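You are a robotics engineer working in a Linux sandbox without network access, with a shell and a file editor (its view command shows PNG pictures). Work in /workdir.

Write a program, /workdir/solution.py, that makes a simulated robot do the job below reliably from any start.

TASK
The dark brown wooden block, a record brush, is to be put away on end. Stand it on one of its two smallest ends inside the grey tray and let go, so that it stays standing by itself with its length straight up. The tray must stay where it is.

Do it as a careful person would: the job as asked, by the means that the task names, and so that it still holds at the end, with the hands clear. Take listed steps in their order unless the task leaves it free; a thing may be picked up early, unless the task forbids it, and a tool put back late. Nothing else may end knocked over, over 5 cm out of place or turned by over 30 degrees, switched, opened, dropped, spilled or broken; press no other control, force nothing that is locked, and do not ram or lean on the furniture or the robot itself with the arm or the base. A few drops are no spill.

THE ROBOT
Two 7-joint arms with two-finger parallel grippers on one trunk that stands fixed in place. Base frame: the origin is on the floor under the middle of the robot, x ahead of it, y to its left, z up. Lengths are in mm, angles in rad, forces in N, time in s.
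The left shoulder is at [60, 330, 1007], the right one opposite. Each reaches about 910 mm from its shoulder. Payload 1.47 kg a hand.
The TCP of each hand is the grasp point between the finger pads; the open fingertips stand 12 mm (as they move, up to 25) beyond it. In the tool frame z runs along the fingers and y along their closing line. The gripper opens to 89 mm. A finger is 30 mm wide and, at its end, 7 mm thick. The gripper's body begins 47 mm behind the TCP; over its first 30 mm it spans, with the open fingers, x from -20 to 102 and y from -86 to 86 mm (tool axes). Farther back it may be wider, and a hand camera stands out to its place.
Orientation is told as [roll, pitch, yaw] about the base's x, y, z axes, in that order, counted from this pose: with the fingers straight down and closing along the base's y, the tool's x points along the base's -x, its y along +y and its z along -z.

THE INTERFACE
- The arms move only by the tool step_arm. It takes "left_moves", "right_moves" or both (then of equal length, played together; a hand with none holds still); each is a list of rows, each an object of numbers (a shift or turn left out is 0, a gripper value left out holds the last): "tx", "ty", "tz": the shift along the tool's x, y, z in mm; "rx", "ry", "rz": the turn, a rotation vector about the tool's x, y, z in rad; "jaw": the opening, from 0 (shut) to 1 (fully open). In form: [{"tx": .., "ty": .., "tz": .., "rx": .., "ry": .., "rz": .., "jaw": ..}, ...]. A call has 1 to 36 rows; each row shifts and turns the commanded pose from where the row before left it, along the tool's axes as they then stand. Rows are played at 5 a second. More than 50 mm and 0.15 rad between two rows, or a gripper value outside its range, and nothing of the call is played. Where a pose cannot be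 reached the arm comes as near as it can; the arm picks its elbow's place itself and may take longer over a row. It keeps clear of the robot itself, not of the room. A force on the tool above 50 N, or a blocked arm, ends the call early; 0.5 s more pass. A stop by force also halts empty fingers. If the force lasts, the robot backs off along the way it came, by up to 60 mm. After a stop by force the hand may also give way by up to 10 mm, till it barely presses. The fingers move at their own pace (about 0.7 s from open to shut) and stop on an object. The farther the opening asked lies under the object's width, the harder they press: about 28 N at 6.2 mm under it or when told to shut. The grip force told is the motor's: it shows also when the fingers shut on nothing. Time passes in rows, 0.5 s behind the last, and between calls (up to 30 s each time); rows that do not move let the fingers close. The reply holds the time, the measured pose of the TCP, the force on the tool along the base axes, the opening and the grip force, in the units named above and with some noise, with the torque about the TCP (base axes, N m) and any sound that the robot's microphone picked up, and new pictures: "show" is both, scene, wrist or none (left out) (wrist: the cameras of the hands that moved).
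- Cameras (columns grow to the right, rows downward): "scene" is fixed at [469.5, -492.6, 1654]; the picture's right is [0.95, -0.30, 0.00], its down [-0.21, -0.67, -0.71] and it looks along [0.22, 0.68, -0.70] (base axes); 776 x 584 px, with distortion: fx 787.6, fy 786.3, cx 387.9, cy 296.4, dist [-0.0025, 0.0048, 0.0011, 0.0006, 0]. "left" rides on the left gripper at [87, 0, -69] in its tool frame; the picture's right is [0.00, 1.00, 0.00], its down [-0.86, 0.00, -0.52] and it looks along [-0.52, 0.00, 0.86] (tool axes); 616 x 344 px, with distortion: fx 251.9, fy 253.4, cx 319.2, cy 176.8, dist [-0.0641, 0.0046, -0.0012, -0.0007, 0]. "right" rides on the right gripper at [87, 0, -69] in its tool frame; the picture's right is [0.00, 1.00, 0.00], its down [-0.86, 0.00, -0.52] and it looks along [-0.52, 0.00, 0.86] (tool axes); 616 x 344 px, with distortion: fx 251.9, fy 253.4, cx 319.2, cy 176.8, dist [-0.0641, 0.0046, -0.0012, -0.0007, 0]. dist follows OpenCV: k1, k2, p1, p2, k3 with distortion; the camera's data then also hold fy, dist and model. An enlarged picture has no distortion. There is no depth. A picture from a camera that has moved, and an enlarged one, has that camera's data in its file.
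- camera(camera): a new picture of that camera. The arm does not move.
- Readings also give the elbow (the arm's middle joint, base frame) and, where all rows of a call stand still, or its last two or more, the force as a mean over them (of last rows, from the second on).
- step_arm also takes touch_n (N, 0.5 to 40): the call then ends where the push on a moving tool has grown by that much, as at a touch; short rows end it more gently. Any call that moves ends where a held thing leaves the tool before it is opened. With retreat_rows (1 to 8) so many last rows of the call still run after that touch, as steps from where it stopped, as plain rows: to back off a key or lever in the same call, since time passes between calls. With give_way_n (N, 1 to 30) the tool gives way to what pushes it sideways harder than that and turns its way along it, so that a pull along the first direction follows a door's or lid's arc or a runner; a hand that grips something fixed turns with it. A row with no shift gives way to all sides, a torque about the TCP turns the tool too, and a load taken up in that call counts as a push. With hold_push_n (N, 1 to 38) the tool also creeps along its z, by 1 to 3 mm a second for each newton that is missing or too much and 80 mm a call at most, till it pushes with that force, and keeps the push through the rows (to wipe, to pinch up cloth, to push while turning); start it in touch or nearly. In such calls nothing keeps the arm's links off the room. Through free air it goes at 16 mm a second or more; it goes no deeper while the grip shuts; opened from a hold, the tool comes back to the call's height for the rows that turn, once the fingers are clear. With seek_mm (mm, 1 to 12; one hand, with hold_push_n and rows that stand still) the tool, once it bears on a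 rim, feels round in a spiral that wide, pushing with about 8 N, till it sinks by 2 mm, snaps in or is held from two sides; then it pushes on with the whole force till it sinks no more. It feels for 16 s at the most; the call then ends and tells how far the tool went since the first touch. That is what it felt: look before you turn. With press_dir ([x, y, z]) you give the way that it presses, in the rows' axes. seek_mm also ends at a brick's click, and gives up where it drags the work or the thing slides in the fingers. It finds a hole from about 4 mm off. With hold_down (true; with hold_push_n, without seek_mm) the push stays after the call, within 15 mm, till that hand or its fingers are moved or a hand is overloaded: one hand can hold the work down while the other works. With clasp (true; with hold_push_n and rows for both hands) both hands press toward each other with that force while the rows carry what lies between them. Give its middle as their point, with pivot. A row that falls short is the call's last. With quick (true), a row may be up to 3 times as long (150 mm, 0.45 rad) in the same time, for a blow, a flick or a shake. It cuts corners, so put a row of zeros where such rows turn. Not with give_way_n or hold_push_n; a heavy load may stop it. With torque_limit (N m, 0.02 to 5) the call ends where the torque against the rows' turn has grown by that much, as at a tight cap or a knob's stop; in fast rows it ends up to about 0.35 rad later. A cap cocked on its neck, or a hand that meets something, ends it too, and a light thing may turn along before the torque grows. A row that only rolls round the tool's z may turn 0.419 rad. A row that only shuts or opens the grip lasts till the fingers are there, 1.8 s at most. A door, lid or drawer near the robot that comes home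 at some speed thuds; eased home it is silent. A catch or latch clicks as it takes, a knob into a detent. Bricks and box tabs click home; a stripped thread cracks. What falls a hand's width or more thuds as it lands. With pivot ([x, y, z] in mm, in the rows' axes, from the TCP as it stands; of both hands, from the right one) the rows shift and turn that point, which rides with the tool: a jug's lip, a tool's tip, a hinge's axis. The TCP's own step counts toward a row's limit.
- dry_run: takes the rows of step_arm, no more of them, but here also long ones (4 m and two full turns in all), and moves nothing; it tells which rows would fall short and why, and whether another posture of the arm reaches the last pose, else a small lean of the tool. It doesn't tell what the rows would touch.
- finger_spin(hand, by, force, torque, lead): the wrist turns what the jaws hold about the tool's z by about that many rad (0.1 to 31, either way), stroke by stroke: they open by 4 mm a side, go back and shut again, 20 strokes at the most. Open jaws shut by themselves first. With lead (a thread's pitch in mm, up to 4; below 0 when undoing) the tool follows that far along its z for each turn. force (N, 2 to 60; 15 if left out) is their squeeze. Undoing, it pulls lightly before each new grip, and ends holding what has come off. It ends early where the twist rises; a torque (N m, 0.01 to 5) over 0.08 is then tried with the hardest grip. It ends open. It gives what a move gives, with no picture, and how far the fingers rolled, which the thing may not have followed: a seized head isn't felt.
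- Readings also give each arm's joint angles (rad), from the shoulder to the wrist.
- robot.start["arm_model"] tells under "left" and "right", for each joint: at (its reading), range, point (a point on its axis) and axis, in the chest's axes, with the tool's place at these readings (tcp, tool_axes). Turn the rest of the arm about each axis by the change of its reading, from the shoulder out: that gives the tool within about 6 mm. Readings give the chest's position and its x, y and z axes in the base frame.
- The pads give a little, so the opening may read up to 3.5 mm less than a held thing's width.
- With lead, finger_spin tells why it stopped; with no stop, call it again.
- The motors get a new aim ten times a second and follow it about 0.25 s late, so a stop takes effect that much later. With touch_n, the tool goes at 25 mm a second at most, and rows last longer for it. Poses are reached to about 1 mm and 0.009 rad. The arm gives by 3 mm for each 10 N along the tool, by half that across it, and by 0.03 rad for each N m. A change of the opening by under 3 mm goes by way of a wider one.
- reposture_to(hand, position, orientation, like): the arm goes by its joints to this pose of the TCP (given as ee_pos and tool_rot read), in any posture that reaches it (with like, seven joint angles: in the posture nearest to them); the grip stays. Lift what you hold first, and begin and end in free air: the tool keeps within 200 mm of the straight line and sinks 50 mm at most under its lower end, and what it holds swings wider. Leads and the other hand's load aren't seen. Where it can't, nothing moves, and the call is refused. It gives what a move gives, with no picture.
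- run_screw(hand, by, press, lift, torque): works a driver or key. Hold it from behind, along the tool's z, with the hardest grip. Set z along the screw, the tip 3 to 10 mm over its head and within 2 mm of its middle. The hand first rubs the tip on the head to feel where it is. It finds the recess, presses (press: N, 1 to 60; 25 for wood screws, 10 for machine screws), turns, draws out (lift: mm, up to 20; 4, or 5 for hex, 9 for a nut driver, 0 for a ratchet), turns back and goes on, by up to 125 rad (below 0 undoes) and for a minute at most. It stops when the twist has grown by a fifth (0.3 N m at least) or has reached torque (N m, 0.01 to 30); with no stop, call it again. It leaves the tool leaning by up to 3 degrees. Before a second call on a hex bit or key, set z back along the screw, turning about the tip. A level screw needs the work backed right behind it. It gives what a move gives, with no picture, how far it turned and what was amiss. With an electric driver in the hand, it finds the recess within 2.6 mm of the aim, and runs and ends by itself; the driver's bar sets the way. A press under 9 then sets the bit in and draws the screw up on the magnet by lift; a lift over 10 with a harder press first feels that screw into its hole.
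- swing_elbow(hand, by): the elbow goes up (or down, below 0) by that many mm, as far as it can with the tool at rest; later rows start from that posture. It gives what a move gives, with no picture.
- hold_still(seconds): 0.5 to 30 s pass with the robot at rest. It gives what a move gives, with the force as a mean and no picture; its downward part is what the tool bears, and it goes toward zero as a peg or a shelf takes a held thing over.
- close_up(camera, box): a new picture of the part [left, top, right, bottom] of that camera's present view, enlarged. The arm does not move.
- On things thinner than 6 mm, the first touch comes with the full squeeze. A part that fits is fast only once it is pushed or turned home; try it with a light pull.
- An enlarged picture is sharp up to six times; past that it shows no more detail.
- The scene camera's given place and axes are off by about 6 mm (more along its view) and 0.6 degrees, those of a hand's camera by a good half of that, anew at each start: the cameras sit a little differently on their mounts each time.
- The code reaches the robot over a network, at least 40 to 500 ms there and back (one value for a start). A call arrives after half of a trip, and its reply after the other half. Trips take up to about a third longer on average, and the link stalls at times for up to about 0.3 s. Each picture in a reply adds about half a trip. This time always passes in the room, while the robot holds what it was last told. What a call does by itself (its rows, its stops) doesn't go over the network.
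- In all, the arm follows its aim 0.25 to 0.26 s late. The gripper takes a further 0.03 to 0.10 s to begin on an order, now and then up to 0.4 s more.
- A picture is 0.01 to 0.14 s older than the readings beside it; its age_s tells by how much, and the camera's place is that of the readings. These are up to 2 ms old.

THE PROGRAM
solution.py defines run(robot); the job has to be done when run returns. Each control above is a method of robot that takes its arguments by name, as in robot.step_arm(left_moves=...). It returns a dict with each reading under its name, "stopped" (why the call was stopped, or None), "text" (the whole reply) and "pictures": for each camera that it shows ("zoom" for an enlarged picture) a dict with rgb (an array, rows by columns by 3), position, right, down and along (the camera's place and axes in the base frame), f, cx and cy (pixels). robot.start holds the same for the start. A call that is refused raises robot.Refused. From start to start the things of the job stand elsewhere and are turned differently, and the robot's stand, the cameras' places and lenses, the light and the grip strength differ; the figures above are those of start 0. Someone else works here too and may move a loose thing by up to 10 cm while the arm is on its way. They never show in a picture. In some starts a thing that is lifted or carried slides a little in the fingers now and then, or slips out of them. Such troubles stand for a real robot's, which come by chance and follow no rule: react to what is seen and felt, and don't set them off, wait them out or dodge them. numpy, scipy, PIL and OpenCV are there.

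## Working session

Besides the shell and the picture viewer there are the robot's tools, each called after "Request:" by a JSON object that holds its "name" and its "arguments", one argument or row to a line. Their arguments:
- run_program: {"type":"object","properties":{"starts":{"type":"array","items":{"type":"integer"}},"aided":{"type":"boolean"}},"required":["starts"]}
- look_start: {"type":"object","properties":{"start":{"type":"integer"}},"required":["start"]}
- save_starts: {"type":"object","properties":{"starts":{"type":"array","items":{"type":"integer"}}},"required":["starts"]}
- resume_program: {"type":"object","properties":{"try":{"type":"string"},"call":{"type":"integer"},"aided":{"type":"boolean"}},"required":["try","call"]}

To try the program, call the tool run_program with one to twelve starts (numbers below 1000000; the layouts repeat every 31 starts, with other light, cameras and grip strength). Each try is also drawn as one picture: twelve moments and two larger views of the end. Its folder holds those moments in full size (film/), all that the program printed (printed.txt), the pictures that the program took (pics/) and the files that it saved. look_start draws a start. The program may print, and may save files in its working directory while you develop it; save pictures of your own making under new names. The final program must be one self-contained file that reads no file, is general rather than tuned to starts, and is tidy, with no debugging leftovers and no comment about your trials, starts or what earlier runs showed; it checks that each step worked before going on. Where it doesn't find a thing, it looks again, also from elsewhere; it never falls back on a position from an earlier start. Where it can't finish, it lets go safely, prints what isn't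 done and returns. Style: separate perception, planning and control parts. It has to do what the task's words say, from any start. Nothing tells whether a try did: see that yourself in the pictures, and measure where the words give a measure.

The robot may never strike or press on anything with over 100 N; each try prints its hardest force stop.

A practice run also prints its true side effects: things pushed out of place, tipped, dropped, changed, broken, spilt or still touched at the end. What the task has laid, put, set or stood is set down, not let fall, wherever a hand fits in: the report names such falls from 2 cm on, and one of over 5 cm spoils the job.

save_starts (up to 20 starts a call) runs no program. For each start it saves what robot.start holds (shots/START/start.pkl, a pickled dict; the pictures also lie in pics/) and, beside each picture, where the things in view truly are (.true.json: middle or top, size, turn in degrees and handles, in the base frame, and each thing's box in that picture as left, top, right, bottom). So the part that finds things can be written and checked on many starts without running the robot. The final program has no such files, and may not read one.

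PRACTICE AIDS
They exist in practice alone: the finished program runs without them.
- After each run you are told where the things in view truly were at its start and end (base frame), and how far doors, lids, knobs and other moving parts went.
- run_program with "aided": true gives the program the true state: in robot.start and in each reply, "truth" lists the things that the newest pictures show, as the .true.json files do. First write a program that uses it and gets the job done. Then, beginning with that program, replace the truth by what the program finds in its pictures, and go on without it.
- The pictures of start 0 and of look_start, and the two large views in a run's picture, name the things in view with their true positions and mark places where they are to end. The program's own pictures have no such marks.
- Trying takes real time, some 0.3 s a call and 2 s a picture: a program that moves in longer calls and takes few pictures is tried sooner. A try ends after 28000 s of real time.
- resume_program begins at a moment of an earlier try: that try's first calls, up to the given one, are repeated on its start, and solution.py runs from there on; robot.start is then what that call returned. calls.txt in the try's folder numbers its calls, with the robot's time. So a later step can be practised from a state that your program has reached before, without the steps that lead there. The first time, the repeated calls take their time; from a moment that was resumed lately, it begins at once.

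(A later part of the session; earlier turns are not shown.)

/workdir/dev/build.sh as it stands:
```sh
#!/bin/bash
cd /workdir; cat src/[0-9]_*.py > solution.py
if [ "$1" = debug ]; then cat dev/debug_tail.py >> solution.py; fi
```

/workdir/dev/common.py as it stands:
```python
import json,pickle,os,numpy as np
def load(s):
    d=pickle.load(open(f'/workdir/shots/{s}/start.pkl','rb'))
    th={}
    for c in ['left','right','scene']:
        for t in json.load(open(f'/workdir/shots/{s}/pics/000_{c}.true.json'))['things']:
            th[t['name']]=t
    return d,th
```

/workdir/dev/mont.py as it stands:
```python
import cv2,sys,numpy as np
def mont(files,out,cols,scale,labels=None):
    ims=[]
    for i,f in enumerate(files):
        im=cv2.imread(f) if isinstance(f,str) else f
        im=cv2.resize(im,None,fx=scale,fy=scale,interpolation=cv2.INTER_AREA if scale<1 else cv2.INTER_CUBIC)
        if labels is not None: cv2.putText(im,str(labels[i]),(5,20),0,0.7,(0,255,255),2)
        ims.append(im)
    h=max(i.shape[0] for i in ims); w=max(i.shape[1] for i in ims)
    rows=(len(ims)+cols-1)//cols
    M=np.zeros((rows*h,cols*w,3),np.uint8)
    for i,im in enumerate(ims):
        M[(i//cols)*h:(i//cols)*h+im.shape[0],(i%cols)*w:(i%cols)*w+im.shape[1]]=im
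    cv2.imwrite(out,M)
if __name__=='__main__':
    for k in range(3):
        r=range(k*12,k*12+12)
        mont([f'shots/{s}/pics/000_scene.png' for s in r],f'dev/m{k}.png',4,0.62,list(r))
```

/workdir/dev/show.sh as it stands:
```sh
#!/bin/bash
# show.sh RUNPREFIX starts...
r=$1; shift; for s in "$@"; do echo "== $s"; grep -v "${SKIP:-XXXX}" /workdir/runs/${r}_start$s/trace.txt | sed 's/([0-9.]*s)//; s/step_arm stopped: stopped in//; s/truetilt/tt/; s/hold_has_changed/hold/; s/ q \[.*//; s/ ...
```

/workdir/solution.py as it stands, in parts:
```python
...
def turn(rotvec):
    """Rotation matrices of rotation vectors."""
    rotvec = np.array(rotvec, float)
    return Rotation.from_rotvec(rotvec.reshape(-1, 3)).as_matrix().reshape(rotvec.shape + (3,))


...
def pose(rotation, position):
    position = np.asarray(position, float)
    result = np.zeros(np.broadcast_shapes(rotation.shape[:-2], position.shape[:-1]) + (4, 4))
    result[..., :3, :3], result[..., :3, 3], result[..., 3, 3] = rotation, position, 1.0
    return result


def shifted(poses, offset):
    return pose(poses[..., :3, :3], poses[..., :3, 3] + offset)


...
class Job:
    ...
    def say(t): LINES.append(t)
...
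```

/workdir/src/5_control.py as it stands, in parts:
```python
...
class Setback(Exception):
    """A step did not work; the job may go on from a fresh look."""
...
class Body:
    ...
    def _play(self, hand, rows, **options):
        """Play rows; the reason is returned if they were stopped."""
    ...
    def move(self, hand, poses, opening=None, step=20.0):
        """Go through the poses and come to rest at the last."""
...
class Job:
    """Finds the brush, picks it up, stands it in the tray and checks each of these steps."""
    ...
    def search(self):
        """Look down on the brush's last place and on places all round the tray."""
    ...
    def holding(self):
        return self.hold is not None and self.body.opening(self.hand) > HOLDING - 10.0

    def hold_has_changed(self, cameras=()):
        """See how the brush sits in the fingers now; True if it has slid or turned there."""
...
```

```bash
cd /workdir && cat src/5_control.py
```

```text
# =============================================================================================
# Control
# =============================================================================================

class Setback(Exception):
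    """A step did not work; the job may go on from a fresh look."""


class Impasse(Exception):
    """The job cannot be finished."""


def rows_along(poses):
    """The rows of step_arm that lead from each pose to the next."""
    steps = np.linalg.inv(poses[:-1]) @ poses[1:]
    numbers = np.c_[steps[:, :3, 3], rotvec_of(steps[:, :3, :3])].round(5).tolist()
    return [dict(zip(("tx", "ty", "tz", "rx", "ry", "rz"), row)) for row in numbers]


def same_place(a, b):
    """Whether two poses of the brush agree, whichever end and side they count from."""
    return np.linalg.norm(a[:3, 3] - b[:3, 3]) < 8.0 and abs(a[:3, 0] @ b[:3, 0]) > np.cos(0.12)


class Body:
    """The robot's controls in terms of poses; it keeps the newest readings."""

    def __init__(self, robot):
        self.robot = robot
        self.readings = dict(robot.start)

    def tool(self, hand):
        return tool_pose(self.readings, hand)

    def joints(self, hand):
        return np.array(self.readings[f"{hand}_joint angles"])

    def opening(self, hand):
        return self.readings[f"{hand}_grip_width"]

    def _play(self, hand, rows, **options):
        """Play rows; the reason is returned if they were stopped."""
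        for first in range(0, len(rows), 36):
            reply = self.robot.step_arm(**{f"{hand}_moves": rows[first:first + 36]}, **options)
            self.readings.update(reply)
            if reply["stopped"]:
                return reply["stopped"]
        return None

    def _rows(self, hand, poses, step, angle):
        tool = self.tool(hand)
        return rows_along(np.concatenate([tool[None], subdivide([tool, *poses], step, angle)]))

    def can_follow(self, hand, poses):
        rows = self._rows(hand, poses, 150.0, 0.45)
        return "fall short" not in self.robot.dry_run(**{f"{hand}_moves": rows})["text"]

    def move(self, hand, poses, opening=None, step=20.0):
        """Go through the poses and come to rest at the last."""
        rows = self._rows(hand, poses, step, 0.14) + [{"tz": 0.0}, {"tz": 0.0}]
        if opening is not None:
            rows[0]["jaw"] = opening / JAW_SPAN
        stopped = self._play(hand, rows)
        if stopped:
            raise Setback(f"a move was {stopped}")
        if gap_between(self.tool(hand), poses[-1])[0] > 8.0:
            raise Setback("the arm fell short of a pose")

    def feel_along(self, hand, poses, step):
        """Go through the poses in short steps; True if a touch ended the way."""
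        return self._play(hand, self._rows(hand, poses, step, 0.05), touch_n=3.0) is not None

    def set_jaws(self, hand, opening):
        """Open or shut the fingers gently."""
        start, end = max(self.opening(hand), HOLDING), max(opening, HOLDING - 8.0)
        stages = np.linspace(start, end, int(abs(end - start) / 8.0) + 2)[1:]
        rows = [{"jaw": min(1.0, width / JAW_SPAN)} for width in (*stages, opening)]
        self._play(hand, rows + [{"tz": 0.0}])

    def reposture(self, hand, tool, joints):
        orientation = Rotation.from_matrix(tool[:3, :3] @ TOOL_AT_ZERO).as_euler("xyz")
        reply = self.robot.reposture_to(hand=hand, position=tool[:3, 3].tolist(),
                                        orientation=orientation.tolist(), like=joints.tolist())
        self.readings.update(reply)
        if reply["stopped"]:
            raise Setback(f"a change of posture was {reply['stopped']}")
        self.move(hand, [tool])

    def pictures(self, cameras):
        return {camera: self.robot.camera(camera=camera)["pictures"][camera] for camera in cameras}

    def close_up(self, camera, box):
        return {camera: self.robot.close_up(camera=camera, box=box)["pictures"]["zoom"]}


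class Job:
    """Finds the brush, picks it up, stands it in the tray and checks each of these steps."""

    ATTEMPTS = 25

    def __init__(self, robot):
        self.robot, self.body = robot, Body(robot)
        self.arms = {hand: ArmModel(robot.start, hand) for hand in HANDS}
        self.eyes = Eyes(self.arms)
        self.planner = Planner(self.arms, self.eyes)
        self.hands = []    # the hands that stand free to work at the tray
        self.hand = None   # the one that is at work
        self.brush = None  # the brush's pose when it was last seen at rest
        self.hold = None   # its pose in the tool frame while it is held
        self.trail = []    # the way that it has been carried since it last had support

    def do(self):
        self.survey()
        for attempt in range(self.ATTEMPTS):
            try:
                if attempt > 0:
                    self.let_go()
                    self.find_brush(everywhere=True)
                self.pick_up()
                if self.put_down():
                    self.let_go()
                    if self.stands_in_tray():
                        return
            except (Setback, self.robot.Refused) as setback:
                print(f"Trying again: {setback}")
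        raise Impasse("it did not work in many attempts")

    # ----- looking -----

    def look(self, cameras):
        """New views from the cameras; they also serve to keep track of the tray."""
        views = self.eyes.views(self.body.pictures(cameras), self.body.readings)
        load = [] if self.hold is None else [(self.body.tool(self.hand) @ self.hold, BRUSH_HALF)]
        if self.eyes.tray is not None and not self.eyes.track_tray(views, load):
            others = [camera for camera in ("scene", *self.hands) if camera not in cameras]
            self.eyes.locate_tray(views + self.eyes.views(self.body.pictures(others),
                                                          self.body.readings))
        return views

    def survey(self):
        """Find the tray, the hands that stand free to work at it, the brush and the clutter."""
        views = self.eyes.views(self.robot.start["pictures"], self.body.readings)
        for pan in (0.0, 0.4, -0.8, None):
            if self.eyes.locate_tray(views):
                break
            if pan is None:
                raise Impasse("the tray was not found")
            for hand in HANDS:
                tool = self.body.tool(hand)
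                self.body.move(hand, [pose(headed(pan) @ tool[:3, :3], tool[:3, 3] + 25.0 * UP)])
            views = self.look(("scene", *HANDS))
        for hand in HANDS:
            ends = np.array([self.body.tool(hand)[:3, 3], self.eyes.tray[:3, 3]])
            if np.ptp(bearing(self.arms[hand].shoulder, ends)) < np.radians(50):
                self.hands.append(hand)
        self.hands = self.hands or [self.nearest_hand(self.eyes.tray[:3, 3], HANDS)]
        self.brush = find_brush(views, self.eyes.tray)
        self.eyes.desk.add(views, self.eyes.tray, self.brush)
        if self.brush is None:
            self.search()

    def find_brush(self, everywhere=False):
        """Find the brush anew: with the working hand's camera, with all, or from elsewhere."""
        if self.hand is not None and not everywhere:
            views = self.look([self.hand])
            brush = find_brush(views, self.eyes.tray, self.brush)
            if brush is not None:
                self.brush = self.eyes.gauge_level(views[0], brush)
                return
        if not self.spot_brush():
            self.search()

    def spot_brush(self):
        """Look for the brush with all cameras, and bring the map of the desk up to date."""
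        views = self.look(("scene", *self.hands))
        brush = find_brush(views, self.eyes.tray, self.brush)
        self.eyes.desk.add(views, self.eyes.tray, brush)
        if brush is not None:
            self.brush = brush
        return brush is not None

    def search(self):
        """Look down on the brush's last place and on places all round the tray."""
        around = [[0, 0, 0], [0, -200, 0], [0, 200, 0], [200, 0, 0], [-200, 0, 0]]
        places = [] if self.brush is None else [self.brush[:3, 3]]
        for place in places + list(to_world(self.eyes.tray, np.array(around, float))):
            hand = self.nearest_hand(place, self.hands)
            self.take_over(hand, *self.planner.lookout(hand, place))
            if self.spot_brush():
                return
        raise Impasse("the brush was not found")

    def holding(self):
        return self.hold is not None and self.body.opening(self.hand) > HOLDING - 10.0

    def hold_has_changed(self, cameras=()):
        """See how the brush sits in the fingers now; True if it has slid or turned there."""
        if not self.holding():
            raise Setback("the brush has slipped out of the hand")
        tool, view = self.body.tool(self.hand), self.look([self.hand, *cameras])[0]
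        rough = find_held_brush(view, tool, self.hold)
        if rough is None:
            return False
        picture = self.body.close_up(self.hand, free_end_box(view, rough))
        close_view = self.eyes.views(picture, self.body.readings)[0]
        earlier, self.hold = self.hold, refine_hold(view, close_view, tool, rough, self.hold)
        distance, angle = gap_between(earlier, self.hold)
        return distance > 10.0 or angle > 0.01

    def stands_in_tray(self):
        self.find_brush(everywhere=True)
        corners = to_world(self.brush, CORNERS * BRUSH_HALF)
        return abs(self.brush[2, 0]) > 0.995 and in_tray(self.eyes.tray, corners, TRAY_WALL).all()

    # ----- getting into place -----

    def nearest_hand(self, point, hands):
        return min(hands, key=lambda hand: np.linalg.norm(point - self.arms[hand].shoulder))

    def rise(self, hand):
        """Bring a hand up to where it can swing freely."""
        tool = self.body.tool(hand)
        rise = self.planner.desk_height + 190.0 - tool[2, 3]
        if rise > 10.0:
            inward = -headed(bearing(self.arms[hand].shoulder, tool[:3, 3]))[:, 0]
            self.body.move(hand, [shifted(tool, min(rise, HOVER) * UP),
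                                  shifted(tool, rise * UP + 40.0 * inward)], step=30.0)

    def park(self, hand):
        """Rest a hand in front of its own shoulder, its camera turned towards the tray."""
        arm, start = self.arms[hand], tool_pose(self.robot.start, hand)
        ahead = headed(np.copysign(0.17, -arm.shoulder[1]))[:2, 0]
        place = np.r_[arm.shoulder[:2] + 320.0 * ahead, self.planner.desk_height + 280.0]
        tool = pose(headed(bearing(place, self.eyes.tray[:3, 3]) / 2) @ start[:3, :3], place)
        if gap_between(self.body.tool(hand), tool)[0] > 20.0:
            self.rise(hand)
            joints, _ = arm.solve(tool[None], self.robot.start[f"{hand}_joint angles"])
            self.body.reposture(hand, tool, joints[0])

    def take_over(self, hand, tool, joints):
        """Make this the working hand and bring it to a high pose, the other out of its way."""
        for other in self.hands:
            if other != hand:
                self.park(other)
        self.hand = hand
        self.rise(hand)
        self.body.reposture(hand, tool, joints)

    # ----- picking up -----

    def pick_up(self):
        """Close in on the brush, looking and planning anew after every move, and grip it."""
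        for _ in range(12):
            tool = self.body.tool(self.hand or self.hands[0])
            grasp = self.planner.grasp(self.brush, self.hands, self.hand, tool)
            if grasp is None:
                self.search()
                continue
            hover = shifted(grasp.tool, HOVER * UP)
            distance, angle = gap_between(tool, hover)
            if grasp.hand != self.hand or not self.planner.can_glide(
                    grasp, tool, self.body.joints(self.hand), self.brush):
                self.take_over(grasp.hand, *self.planner.lookout(grasp.hand, grasp.tool[:3, 3],
                                                                 grasp.tool[:3, :3]))
                self.find_brush(everywhere=True)
                continue
            self.body.move(self.hand, [hover], grasp.opening)
            if distance > 12.0 or angle > 0.15:
                self.find_brush()
            elif self.straddle(grasp):
                return self.pinch(grasp)
        raise Impasse("no way was found to grip the brush")

    def straddle(self, grasp):
        """Lower the fingers round the brush; False if it turns out not to lie between them."""
        planned = self.brush
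        touched = self.body.feel_along(self.hand, [grasp.tool], 3.0)
        tool = self.body.tool(self.hand)
        if touched and tool[2, 3] - grasp.tool[2, 3] > 9.0:
            self.planner.failed.append(grasp.tool)
        else:
            self.body.move(self.hand, [shifted(tool, FLOOR_GAP * UP) if touched else grasp.tool])
            seen = find_brush(self.look([self.hand]), self.eyes.tray, planned)
            if seen is not None and same_place(seen, planned):
                return True
        self.body.move(self.hand, [shifted(grasp.tool, HOVER * UP)], step=10.0)
        self.find_brush()
        return False

    def pinch(self, grasp):
        self.body.set_jaws(self.hand, 0.0)
        width = self.body.opening(self.hand)
        if not HOLDING - 7.0 < width < HOLDING + 4.0:
            self.planner.failed.append(grasp.tool)
            self.body.set_jaws(self.hand, grasp.opening)
            raise Setback(f"the fingers stopped {width:.0f} mm apart, not flat on the brush")
        self.hold, self.trail = grasp.hold, []

    # ----- putting down -----

    def put_down(self):
        """Stand the brush in the tray, or else lay it down for a better grip; True if it stands."""
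        for _ in range(10):
            carry = self.choose_carry()
            if self.carry_along(carry) and self.lower():
                return carry.upright
        raise Setback("the brush does not keep still in the fingers")

    def choose_carry(self):
        for carry in self.planner.carries(self.hand, self.body.tool(self.hand),
                                          self.body.joints(self.hand), self.hold):
            if self.body.can_follow(self.hand, [*carry.path, carry.goal]):
                return carry
        raise Setback("no way was found to carry the brush")

    def carry_along(self, carry):
        """Lift the brush and bring it over its goal; False if the brush or the tray has shifted."""
        tray = self.eyes.tray
        for leg in (carry.path[:1], carry.path[1:]):
            tool = self.body.tool(self.hand)
            distance, angle = gap_between(tool, leg[-1])
            if distance > 2.0 or angle > 0.015:
                self.trail = [*(self.trail or [shifted(tool, -10.0 * UP)]), *leg]
                self.body.move(self.hand, leg)
                if self.hold_has_changed(["scene"]) or gap_between(tray, self.eyes.tray)[0] > 12.0:
                    return False
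        return True

    def lower(self):
        """Bring the held brush down till something bears it; False if that comes amiss."""
        tool = self.body.tool(self.hand)
        corners = to_world(tool @ self.hold, CORNERS * BRUSH_HALF)
        drop = (corners[:, 2] - ground(self.eyes.tray, corners)).min()
        if not (drop > 12.0 and self.body.feel_along(self.hand, [shifted(tool, (8 - drop) * UP)], 4.0)
                or self.body.feel_along(self.hand, [shifted(tool, (-20 - drop) * UP)], 1.0)):
            raise Setback("the brush met no support")
        early = self.body.tool(self.hand)[2, 3] - (tool[2, 3] - drop)
        if (abs(early) > 8.0 or not self.holding()) and (self.hold_has_changed() or early > 18.0):
            return False
        self.trail = []
        return True

    def let_go(self):
        """Open the fingers and draw the hand back and up; a load goes back to its support first."""
        if self.hand is None:
            return
        if self.holding():
            if self.trail:
                self.body.feel_along(self.hand, self.trail[::-1], 3.0)
            self.brush = self.body.tool(self.hand) @ self.hold
            self.body.set_jaws(self.hand, RELEASED)
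        self.hold, tool = None, self.body.tool(self.hand)
        if tool[2, 3] < self.planner.desk_height + 140.0:
            back = shifted(tool, -60.0 * tool[:3, 2])
            self.body.move(self.hand, [back, shifted(back, 35.0 * (UP - tool[:3, 2]))], step=12.0)
        if self.body.opening(self.hand) < HOLDING:
            self.body.set_jaws(self.hand, JAW_SPAN)


def run(robot):
    job = Job(robot)
    try:
        job.do()
        print("Done: the brush stands on end in the tray.")
    except (Impasse, Setback, robot.Refused) as reason:
        print(f"Not done: the brush does not stand in the tray, because {reason}.")
        try:
            job.let_go()
        except (Setback, robot.Refused) as trouble:
            print(f"The hand could not be drawn clear: {trouble}")
```

```bash
cd /workdir && dev/show.sh 012 10 26 20 12
```

```text
== 10
#0 survey : [873. 29.2 868.9] yaw 81 el 0.0 | err [3. 2.2 2.9] yaw 0.1 tt 0 tray [2.4 2. 2.9]
#0 grasp : right d 6.0 h 28.4 sl 27.0 area 626 skew 36 open 89 slack 20 gap 57.2
#7 find_brush : [871.2 29.7 866.5] yaw 81 el 0.0 | err [1.2 2.7 0.5] yaw 0.2 tt 0 tray [0.5 3.4 0.5]
#7 grasp : right d 6.0 h 28.4 sl 27.0 area 626 skew 36 open 89 slack 21 gap 58.0
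#9 find_brush : [871.4 28.1 865.5] yaw 81 el 0.0 | err [ 1.4 1.1 -0.5] yaw 0.5 tt 0 tray [ 0.5 3.4 -0.5]
#9 grasp : right d 6.0 h 28.4 sl 27.0 area 626 skew 36 open 89 slack 21 gap 59.5
#13 straddle : True z 877.8
#15 choose_carry : upright False goal [822.1 -20. 877.9] head 43 slack 69 z [892. 891.9]
#19 hold : False [rough -3.3 axis 0.3] w 33.9 d 11.9 h 29.9 sl 27.0 [891.6 26.7 878.5] yaw 45 el 0.2 | err [ 1.6 1.7 -2.5] yaw -0.5 tt 0 tray [ 0.5 3.4 -0.5]
#23 hold : False [rough -4.8 axis -1.4] w 33.9 d 12.0 h 29.7 sl 27.0 [851.7 7.3 877.5] yaw 43 el -0.0 | err [ 1.7 0.3 -2.5] yaw -0.7 tt 0 tray [ 1.3 1.1 -0.5]
#25 lower : True [851.6 7.7 864.4] yaw 43 el 0.2 | err [ 1.6 1.7 -1.6] yaw -0.9 tt 0
#30 find_brush : [850. 8.3 865.5] yaw 44 el 0.0 | err [ 1. 1.3 -0.5] yaw 0.2 tt 0 tray [-1.4 4.4 -0.5]
#30 grasp : right d 22.0 h 30.9 sl 38.0 area 723 skew 0 open 89 slack 48 gap 51.2
#32 find_brush : [849.7 7.7 865.5] yaw 44 el 0.0 | err [ 0.7 0.7 -0.5] yaw -0.3 tt 0 tray [-0.9 3.6 -0.5]
#32 grasp : right d 22.0 h 30.9 sl 38.0 area 723 skew 0 open 89 slack 49 gap 51.1
#36 straddle : True z 880.1
#38 choose_carry : upright True goal [709.7 152.1 935.9] head 26 slack 40 z [ 915.4 1017.3]
#42 hold : False [rough 0.9 axis 0.1] w 34.1 d 22.2 h 30.4 sl 38.0 [849. 7.8 900.1] yaw 44 el 0.1 | err [ 0. -0.2 0.1] yaw -0.4 tt 0 tray [ 0.3 1.3 -0.5]
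 #43 row 10 (right hand): the held thing left the tool; the comm [0.3, 0.6, 0.5] [-0.4, -0.6, 0.5]
#48 find_brush : [823.6 21.5 865.5] yaw 37 el 0.0 | err [ 1.6 1.5 -0.5] yaw -0.2 tt 0 tray [ 0.3 1.3 -0.5]
#48 grasp : right d 22.0 h 30.9 sl 38.0 area 723 skew 0 open 89 slack 74 gap 17.7
#53 find_brush : [824.4 22.1 865.5] yaw 37 el -0.0 | err [ 2.4 2.1 -0.5] yaw -0.1 tt 0 tray [ 0.3 1.3 -0.5]
#53 grasp : right d 22.0 h 30.9 sl 38.0 area 723 skew 0 open 89 slack 73 gap 17.7
#55 find_brush : [822.7 20.7 865.6] yaw 37 el 0.0 | err [ 0.7 0.7 -0.4] yaw -0.2 tt 0 tray [ 0.6 3.3 -0.4]
#55 grasp : right d 22.0 h 30.9 sl 38.0 area 723 skew 0 open 89 slack 76 gap 18.6
#59 straddle : True z 880.7
#61 choose_carry : upright True goal [711.9 148.1 935.9] head 46 slack 40 z [ 916. 1017.3]
#65 hold : False [rough 1.0 axis 0.1] w 34.0 d 22.2 h 30.6 sl 38.0 [821.6 20.5 900.8] yaw 37 el -0.4 | err [-0.4 -0.5 -0.2] yaw -0.3 tt 0 tray [ 0.8 3.5 -0.4]
#70 hold : False [rough 1.4 axis 0.2] w 34.0 d 22.5 h 30.7 sl 38.0 [721.3 158.1 987.6] yaw -133 el -88.4 | err [0.3 0.1 0.6] yaw -1.4 tt 88 tray [ 0.5 0.3 -0.4]
#72 lower : True [721.7 158.2 906.4] yaw -133 el -88.8 | err [-0.3 0.2 0.4] yaw -1.4 tt 88
#77 find_brush : [722.1 157.8 905.6] yaw 46 el -90.0 | err [ 1.1 0.8 -0.4] yaw -1.0 tt 90 tray [ 0.2 -0.7 -0.4]
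== 26
#0 survey : [780.3 35.2 867.2] yaw 64 el 0.0 | err [-7.7 -0.8 1.2] yaw -0.4 tt 0 tray [-5.1 -0.3 1.2]
#0 grasp : right d 22.0 h 30.9 sl 38.0 area 723 skew 0 open 89 slack 71 gap 15.5
#7 find_brush : [789.6 36.4 866.5] yaw 65 el 0.0 | err [1.6 0.4 0.5] yaw 0.8 tt 0 tray [0.4 1.8 0.5]
#7 grasp : right d 22.0 h 30.9 sl 38.0 area 723 skew 0 open 89 slack 59 gap 19.2
#9 find_brush : [788.7 36. 866.2] yaw 64 el 0.0 | err [ 0.7 -0. 0.2] yaw 0.5 tt 0 tray [-0.4 1.9 0.2]
#9 grasp : right d 22.0 h 30.9 sl 38.0 area 723 skew 0 open 89 slack 61 gap 19.3
#13 straddle : True z 881.6
#15 choose_carry : upright True goal [675. 111.4 936.6] head 46 slack 91 z [ 916.2 1018. ]
#19 hold : False [rough 1.4 axis 0.6] w 34.0 d 22.4 h 31.3 sl 38.0 [788.2 35.6 900.3] yaw 64 el -0.1 | err [ 0.2 -0.4 0.3] yaw 0.2 tt 0 tray [-0.3 1.1 0.2]
#24 hold : True [rough -5.1 axis -4.2] w 34.0 d 17.5 h 33.4 sl 33.8 [688.9 125.3 985. ] yaw 44 el -87.4 | err [-0.1 -0.7 0. ] yaw -0.9 tt 92 tray [-1.3 -0. 0.2]
#25 choose_carry : upright True goal [673.2 108.2 941.2] head 46 slack 80 z [1018.7 1019.7]
#29 hold : False [rough -0.8 axis 0.0] w 34.0 d 17.7 h 33.5 sl 33.8 [684.7 120.5 984.3] yaw -149 el -88.6 | err [-0.3 -0.5 0.3] yaw -1.9 tt 88 tray [-1.9 -0.3 0.2]
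#31 lower : True [685.2 121.2 906.6] yaw -150 el -88.8 | err [ 0.2 -0.8 0.6] yaw -4.2 tt 88
#36 find_brush : [683.2 120.4 906.2] yaw -152 el -90.0 | err [-0.8 -0.6 0.2] yaw -18.2 tt 90 tray [-1.9 -0.3 0.2]
== 20
#0 survey : [930.5 125. 865.1] yaw 25 el 0.0 | err [-6.5 -4. -0.9] yaw -0.5 tt 0 tray [-3.7 -3.4 -0.9]
#0 grasp : left d 14.0 h 35.7 sl 32.0 area 490 skew 18 open 89 slack 19 gap 10.6
#7 find_brush : [938.1 129.8 865.1] yaw 25 el 0.0 | err [ 1.1 0.8 -0.9] yaw 0.4 tt 0 tray [ 0.1 0.9 -0.9]
#7 grasp : left d 6.0 h 35.7 sl 32.0 area 432 skew 18 open 89 slack 19 gap 10.9
#9 find_brush : [937.3 129.2 866.1] yaw 26 el 0.0 | err [0.3 0.2 0.1] yaw 0.6 tt 0 tray [0.1 0.9 0.1]
#9 grasp : left d 6.0 h 35.7 sl 32.0 area 432 skew 18 open 89 slack 19 gap 10.9
#13 straddle : True z 885.6
#15 choose_carry : upright True goal [710.4 171. 952.6] head -55 slack 122 z [ 921.5 1034. ]
 #16 row 4 (left hand): the held thing left the tool; the comman [0.2, -0.3, 0.7] [-1.0, -0.3, 0.0]
#21 find_brush : [939.3 117.6 866.1] yaw 7 el 0.0 | err [0.3 0.6 0.1] yaw 0.3 tt 0 tray [0.1 0.9 0.1]
#21 grasp : left d 14.0 h 35.7 sl 32.0 area 490 skew 0 open 89 slack 18 gap 11.2
#23 find_brush : [938.8 116.8 866.1] yaw 7 el 0.0 | err [-0.2 -0.2 0.1] yaw 0.3 tt 0 tray [0.1 0.9 0.1]
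#23 grasp : left d 14.0 h 35.7 sl 32.0 area 490 skew 0 open 89 slack 18 gap 11.2
#27 straddle : True z 885.9
#29 choose_carry : upright True goal [710.3 171.2 944.6] head -55 slack 125 z [ 920.8 1026. ]
#33 hold : False [rough 1.3 axis 0.2] w 34.1 d 14.1 h 36.1 sl 32.0 [939. 116.6 900. ] yaw 7 el -0.1 | err [-0. -0.4 -0. ] yaw -0.6 tt 0 tray [0.1 0.9 0.1]
#37 hold : True [rough -10.1 axis -5.2] w 34.1 d 5.7 h 38.9 sl 26.8 [725.1 150.8 982. ] yaw -54 el -86.5 | err [ 1.1 -1.2 -1. ] yaw -0.5 tt 94 tray [-1. 0.9 0.1]
#38 choose_carry : upright True goal [704.6 171.2 953. ] head -45 slack 124 z [1026.8 1028.4]
#42 hold : False [rough -3.8 axis -0.4] w 34.1 d 6.5 h 38.4 sl 26.8 [719.7 156. 981.9] yaw 135 el -88.6 | err [ 0.7 -1. -0.1] yaw 1.2 tt 89 tray [-0.6 0.6 0.1]
#44 lower : True [720.1 155.6 913.2] yaw 135 el -88.6 | err [ 1.1 -1.4 7.2] yaw 0.2 tt 86
#49 find_brush : [715.5 158.5 906.1] yaw 141 el -90.0 | err [-0.5 -0.5 0.1] yaw 5.7 tt 90 tray [-0.6 0.6 0.1]
== 12
#0 survey : [847.4 -77.7 863.2] yaw 104 el 0.0 | err [ 1.4 -1.7 -2.8] yaw -0.1 tt 0 tray [ 2.3 -1.4 -2.8]
#0 grasp : right d 6.0 h 28.4 sl 27.0 area 626 skew 42 open 89 slack 27 gap 138.9
#7 find_brush : [848.1 -76. 864. ] yaw 104 el 0.0 | err [ 2.1 0. -2. ] yaw 0.1 tt 0 tray [ 0.8 2.9 -2. ]
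#7 grasp : right d 6.0 h 28.4 sl 27.0 area 626 skew 42 open 89 slack 26 gap 142.3
#9 find_brush : [845.9 -76.4 866.5] yaw 104 el 0.0 | err [-0.1 -0.4 0.5] yaw 0.3 tt 0 tray [-0.4 4.5 0.5]
#9 grasp : right d 6.0 h 28.4 sl 27.0 area 626 skew 42 open 89 slack 28 gap 145.9
#13 straddle : True z 879.6
#15 choose_carry : upright True goal [677.3 115.1 952.8] head 26 slack 45 z [ 914. 1034.2]
#19 hold : False [rough -2.2 axis 0.4] w 33.8 d 10.8 h 30.1 sl 27.0 [866.9 -66.3 898.3] yaw 62 el -0.1 | err [ 0.9 0.7 -0.7] yaw -0.6 tt 0 tray [ 1.9 -0.6 0.5]
#24 hold : False [rough -2.2 axis -0.2] w 33.8 d 11.1 h 29.7 sl 27.0 [689.6 122.1 993.9] yaw -151 el -88.5 | err [-0.4 0.1 -1.1] yaw -15.7 tt 88 tray [-2. 0.7 0.5]
#26 lower : True [690.8 121.9 905.5] yaw -150 el -88.6 | err [ 0.8 -0.1 -0.5] yaw -13.4 tt 89
#31 find_brush : [687.9 120.9 906.5] yaw -150 el -90.0 | err [-2.1 -0.1 0.5] yaw 5.4 tt 90 tray [-2.3 0.7 0.5]
```

```bash
cd /workdir && python3 - <<'EOF'
import re
p='src/5_control.py'; s=open(p).read()
old="""        if (abs(early) > 8.0 or not self.holding()) and (self.hold_has_changed() or early > 18.0):
            return False
"""
new="""        if self.hold_has_changed() or early > 18.0:
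            return False
"""
assert old in s
s=s.replace(old,new); open(p,'w').write(s)
EOF
cat > dev/sabotage.py <<'EOF'


# ---- dev only: fault injection ----
def SABOTAGE(undo, job, say):
    import os, re
    cwd = os.getcwd(); m = re.search(r"start(\d+)", cwd)
    start = int(m.group(1)) if m else None
    say("cwd %s start %s" % (cwd, start))
    mode = MODES.get(start, MODES.get(None))
    say("MODE %s" % (mode,))
    if mode is None: return
    f0 = Job.carry_along; done = []
    def carry_along(self, carry):
        if done or not carry.upright: return f0(self, carry)
        kind, value = mode
        if kind == "drop":
            self.body.move(self.hand, carry.path[:value + 1])
            done.append(1)
            self.body._play(self.hand, [{"jaw": 0.5}, {"tz": 0.0}, {"tz": 0.0}, {"tz": 0.0}])
            self.body._play(self.hand, [{"jaw": 0.0}, {"tz": 0.0}, {"tz": 0.0}, {"tz": 0.0}])
            say("SABOTAGE dropped at %s" % (self.body.tool(self.hand) @ self.hold)[:3, 3])
            raise Setback("sabotage")
        if not f0(self, carry): return False
        done.append(1)
        tool = self.body.tool(self.hand); B = tool @ self.hold
        if kind == "lean":
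            B2 = B @ pose(turn([0, np.radians(value), 0]), np.zeros(3))
        elif kind == "side":
            B2 = B @ pose(turn([0, 0, np.radians(value)]), np.zeros(3))
        elif kind == "shift":
            B2 = shifted(B, np.array([*value, 0.0]))
        self.body.move(self.hand, [B2 @ np.linalg.inv(self.hold)])
        say("SABOTAGE %s %s" % (kind, value))
        return True
    Job.carry_along = carry_along; undo.append((Job, "carry_along", f0))
EOF
cat > dev/sab.sh <<'EOF'
#!/bin/bash
# sab.sh 'MODES dict'
cd /workdir; dev/build.sh debug; cat dev/sabotage.py >> solution.py; echo "MODES = $1" >> solution.py
EOF
chmod +x dev/sab.sh; dev/sab.sh '{0:("drop",18), 1:("drop",14), 6:("lean",14), 13:("lean",-12), None:("drop",16)}'; tail -3 solution.py; ls runs | tail -3; ls runs/012_start10; cat runs/012_start10/printed.txt
```

```text
        return True
    Job.carry_along = carry_along; undo.append((Job, "carry_along", f0))
MODES = {0:("drop",18), 1:("drop",14), 6:("lean",14), 13:("lean",-12), None:("drop",16)}
012_start20
012_start23
012_start26
calls.txt
film
film.png
log.pkl
pics
printed.txt
solution.py
trace.txt
Trying again: a move was stopped in row 10 (right hand): the held thing left the tool; the commanded pose is now the measured one
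Done: the brush stands on end in the tray.
```

```bash
cd /workdir && cat dev/t3.py | head -50; timeout 550 python3 dev/t3.py 0 40 2>&1 | tail -45
```

```text
import sys,time;sys.path.insert(0,'/workdir')
from solution import *
from common import load
from mont import mont
np.set_printoptions(precision=1,suppress=True,linewidth=200)
def yawerr(T,y): return round(float((np.degrees(np.arctan2(T[1,0],T[0,0]))-y+90)%180-90),1)
def start(s):
    d,th=load(s);eyes=Eyes({h:ArmModel(d,h) for h in HANDS});V=eyes.views(d['pictures'],d)
    if not eyes.locate_tray(V): return d,th,eyes,V,None
    B=find_brush(V,eyes.tray);eyes.desk.add(V,eyes.tray,B)
    return d,th,eyes,V,B
def deskpic(eyes):
    m=eyes.desk;h=(m.room<0).sum(2);im=np.zeros((150,150,3),'u1');im[m.inland>0]=(0,60,0);im[(m.inland>0)&m.empty[:,:,0]]=(0,110,0);im[h>0]=cv2.applyColorMap((h*19).astype('u1'),cv2.COLORMAP_JET)[h>0]
    for T,hf in((eyes.tray,TRAY_HALF),):
        i=m._index(to_world(T,box_points(hf,4))).round().astype(int);im[i[0],i[1]]=255
    return im[::-1,::-1].copy()
if __name__=='__main__':
  ims=[];ET=[];EB=[]
  R=range(int(sys.argv[1]),int(sys.argv[2]))
  for s in R:
    t0=time.time();d,th,eyes,V,B=start(s);t=th['recycling tray'];b=th['record brush']
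    if eyes.tray is None: print(s,'NO TRAY');continue
    T=eyes.tray;ET.append(np.r_[T[:3,3]-t['centre'],yawerr(T,t['yaw'])]);ims.append(deskpic(eyes))
    if B is None: print(s,'NO BRUSH');continue
    EB.append(np.r_[B[:3,3]-b['centre'],yawerr(B,b['yaw'])]);sc=agreement(V,'brush',BRUSH_SHAPE,B,tray_walls(T))
    if np.abs(ET[-1]).max()>7 or np.abs(EB[-1]).max()>8 or sc<.55: print(s,ET[-1],EB[-1],round(sc,2),round(B[2,0],2),round(time.time()-t0,1))
  print(np.mean(ET,0),np.std(ET,0),np.mean(EB,0),np.std(EB,0),time.time()-t0)
  mont(ims[:32],'m4.png',8,1.5,list(R))
0 [-1.  -1.3 -8.7 -0.8] [-4.1 -1.8 -8.7  1. ] 0.65 0.0 3.2
5 [-6.7  1.5  5.1  0.6] [-11.4  -1.5   5.1  -7.7] 0.57 0.0 2.8
19 [-8.9  2.4  7.3 -0.9] [-10.7   1.9   7.3   0.2] 0.79 0.0 3.2
39 [-1.5 -1.5  3.8 -0.4] [-2.  -1.   3.8  0. ] 0.54 0.0 3.4
[-1.1 -1.  -0.6 -0.2] [2.7 1.6 3.3 0.3] [-1.7 -1.1 -0.6 -0.2] [3.7 1.5 3.3 1.4] 3.4101643562316895
```

Request:
{"name": "run_program", "arguments": {
  "starts": [0,1,6,13],
  "aided": true
}}

```text
start 0: the program ran to its end; ended at 151 s after 76 calls; force stops 0; side effects: none; picture: runs/013_start0/film.png
truly, at the start (base frame, mm): record brush middle [886.0, -11.0, 866.0], turned 150.0 degrees; recycling tray middle [651.0, 155.0, 865.0], turned 45.0 degrees; stapler arm middle [489.0, 261.0, 891.0], turned to -0.0 degrees (shut 0.0, open 9.0); stapler middle [488.0, 262.0, 866.0], turned -45.0 degrees; tape dispenser middle [339.0, 410.0, 886.0], turned -45.0 degrees
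truly, at the end (base frame, mm): record brush middle [596.0, 150.0, 886.0], turned -165.0 degrees; recycling tray middle [650.0, 155.0, 865.0], turned 45.0 degrees; stapler arm middle [489.0, 261.0, 891.0], turned to -0.0 degrees (shut 0.0, open 9.0); stapler middle [488.0, 262.0, 866.0], turned -45.0 degrees; cash box right latch middle [595.0, 464.0, 907.0], turned to 0.2 degrees (shut 0.0, open 100.0); tape dispenser middle [339.0, 410.0, 886.0], turned -45.0 degrees; cash box left latch middle [493.0, 567.0, 907.0], turned to 0.2 degrees (shut 0.0, open 100.0); cash box lid middle [607.0, 579.0, 928.0], turned to -0.2 degrees (shut 0.0, open 100.0); cash box middle [595.0, 566.0, 879.0], turned -45.0 degrees
truly, parts that move: stapler arm turns from 0 (shut) to 9 (open) degrees: -0 at the start, -0 to -0 on the way, -0 at the end; cash box right latch turns from 0 (shut) to 100 (open) degrees: 0.2 at the start, 0.2 to 0.2 on the way, 0.2 at the end; cash box lid turns from 0 (shut) to 100 (open) degrees: -0.2 at the start, -0.2 to -0.2 on the way, -0.2 at the end; cash box left latch turns from 0 (shut) to 100 (open) degrees: 0.2 at the start, 0.2 to 0.2 on the way, 0.2 at the end
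Trying again: sabotage
Not done: the brush does not stand in the tray, because no way was found to grip the brush.

start 1: the program ran to its end; ended at 122 s after 58 calls; force stops 0; side effects: none; picture: runs/013_start1/film.png
truly, at the start (base frame, mm): record brush middle [829.0, 42.0, 866.0], turned 53.0 degrees; recycling tray middle [757.0, 120.0, 865.0], turned 45.0 degrees; stapler arm middle [595.0, 225.0, 891.0], turned to -0.0 degrees (shut 0.0, open 9.0); tape dispenser middle [446.0, 375.0, 886.0], turned -45.0 degrees; stapler middle [594.0, 226.0, 866.0], turned -45.0 degrees; ink pad middle [332.0, 474.0, 856.0], turned -45.0 degrees
truly, at the end (base frame, mm): record brush middle [755.0, 124.0, 906.0], turned 31.0 degrees; recycling tray middle [757.0, 121.0, 865.0], turned 45.0 degrees; stapler arm middle [595.0, 225.0, 891.0], turned to -0.0 degrees (shut 0.0, open 9.0); stapler middle [594.0, 226.0, 866.0], turned -45.0 degrees; cash box right latch middle [701.0, 429.0, 907.0], turned to 0.2 degrees (shut 0.0, open 100.0); tape dispenser middle [446.0, 375.0, 886.0], turned -45.0 degrees; cash box lid middle [713.0, 543.0, 928.0], turned to -0.2 degrees (shut 0.0, open 100.0); cash box left latch middle [599.0, 531.0, 907.0], turned to 0.2 degrees (shut 0.0, open 100.0); cash box middle [701.0, 531.0, 879.0], turned -45.0 degrees
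truly, parts that move: stapler arm turns from 0 (shut) to 9 (open) degrees: -0 at the start, -0 to -0 on the way, -0 at the end; cash box left latch turns from 0 (shut) to 100 (open) degrees: 0.2 at the start, 0.2 to 0.2 on the way, 0.2 at the end; cash box right latch turns from 0 (shut) to 100 (open) degrees: 0.2 at the start, 0.2 to 0.2 on the way, 0.2 at the end; postal scale tare button slides from 0 (shut) to 2 (open) mm: -0 at the start, -0 to -0 on the way, -0 at the end; cash box lid turns from 0 (shut) to 100 (open) degrees: -0.2 at the start, -0.2 to -0.2 on the way, -0.2 at the end
Trying again: sabotage
Done: the brush stands on end in the tray.

start 6: the program ran to its end; ended at 91 s after 56 calls; force stops 0; side effects: none; picture: runs/013_start6/film.png
truly, at the start (base frame, mm): record brush middle [898.0, -84.0, 866.0], turned 123.0 degrees; recycling tray middle [686.0, 120.0, 865.0], turned 45.0 degrees; stapler arm middle [524.0, 225.0, 891.0], turned to -0.0 degrees (shut 0.0, open 9.0); tape dispenser middle [375.0, 375.0, 886.0], turned -45.0 degrees; stapler middle [523.0, 226.0, 866.0], turned -45.0 degrees; ink pad middle [262.0, 474.0, 856.0], turned -45.0 degrees; cash box right latch middle [631.0, 429.0, 907.0], turned to 0.2 degrees (shut 0.0, open 100.0)
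truly, at the end (base frame, mm): record brush middle [797.0, 84.0, 883.0], turned 130.0 degrees; recycling tray middle [685.0, 121.0, 865.0], turned 46.0 degrees; stapler arm middle [524.0, 225.0, 891.0], turned to -0.0 degrees (shut 0.0, open 9.0); stapler middle [523.0, 226.0, 866.0], turned -45.0 degrees; cash box right latch middle [631.0, 429.0, 907.0], turned to 0.2 degrees (shut 0.0, open 100.0); cash box lid middle [643.0, 543.0, 928.0], turned to -0.2 degrees (shut 0.0, open 100.0); cash box middle [630.0, 531.0, 879.0], turned -45.0 degrees
truly, parts that move: stapler arm turns from 0 (shut) to 9 (open) degrees: -0 at the start, -0 to -0 on the way, -0 at the end; cash box right latch turns from 0 (shut) to 100 (open) degrees: 0.2 at the start, 0.2 to 0.2 on the way, 0.2 at the end; cash box left latch turns from 0 (shut) to 100 (open) degrees: 0.2 at the start, 0.2 to 0.2 on the way, 0.2 at the end; cash box lid turns from 0 (shut) to 100 (open) degrees: -0.2 at the start, -0.2 to -0.2 on the way, -0.2 at the end; postal scale tare button slides from 0 (shut) to 2 (open) mm: -0 at the start, -0 to -0 on the way, -0 at the end
Trying again: a move was stopped in row 12 (right hand): the held thing left the tool; the commanded pose is now the measured one
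Not done: the brush does not stand in the tray, because no way was found to grip the brush.

start 13: the program ran to its end; ended at 108 s after 58 calls; force stops 0; side effects: none; picture: runs/013_start13/film.png
truly, at the start (base frame, mm): record brush middle [684.0, -296.0, 866.0], turned -13.0 degrees; recycling tray middle [670.0, 0.0, 865.0], turned 0.0 degrees; stapler arm middle [630.0, 189.0, 891.0], turned to -0.0 degrees (shut 0.0, open 9.0); stapler middle [630.0, 190.0, 866.0], turned -90.0 degrees; tape dispenser middle [630.0, 400.0, 886.0], turned -90.0 degrees; cash box right latch middle [849.0, 257.0, 907.0], turned to 0.2 degrees (shut 0.0, open 100.0)
truly, at the end (base frame, mm): record brush middle [670.0, 0.0, 906.0], turned 180.0 degrees; recycling tray middle [670.0, 0.0, 865.0], turned 0.0 degrees; stapler arm middle [630.0, 189.0, 891.0], turned to -0.0 degrees (shut 0.0, open 9.0); stapler middle [630.0, 190.0, 866.0], turned -90.0 degrees; cash box right latch middle [849.0, 257.0, 907.0], turned to 0.2 degrees (shut 0.0, open 100.0); tape dispenser middle [630.0, 400.0, 886.0], turned -90.0 degrees
truly, parts that move: stapler arm turns from 0 (shut) to 9 (open) degrees: -0 at the start, -0 to -0 on the way, -0 at the end; cash box right latch turns from 0 (shut) to 100 (open) degrees: 0.2 at the start, 0.2 to 0.2 on the way, 0.2 at the end; cash box lid turns from 0 (shut) to 100 (open) degrees: -0.2 at the start, -0.2 to -0.2 on the way, -0.2 at the end; cash box left latch turns from 0 (shut) to 100 (open) degrees: 0.2 at the start, 0.2 to 0.2 on the way, 0.2 at the end
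Done: the brush stands on end in the tray.
```

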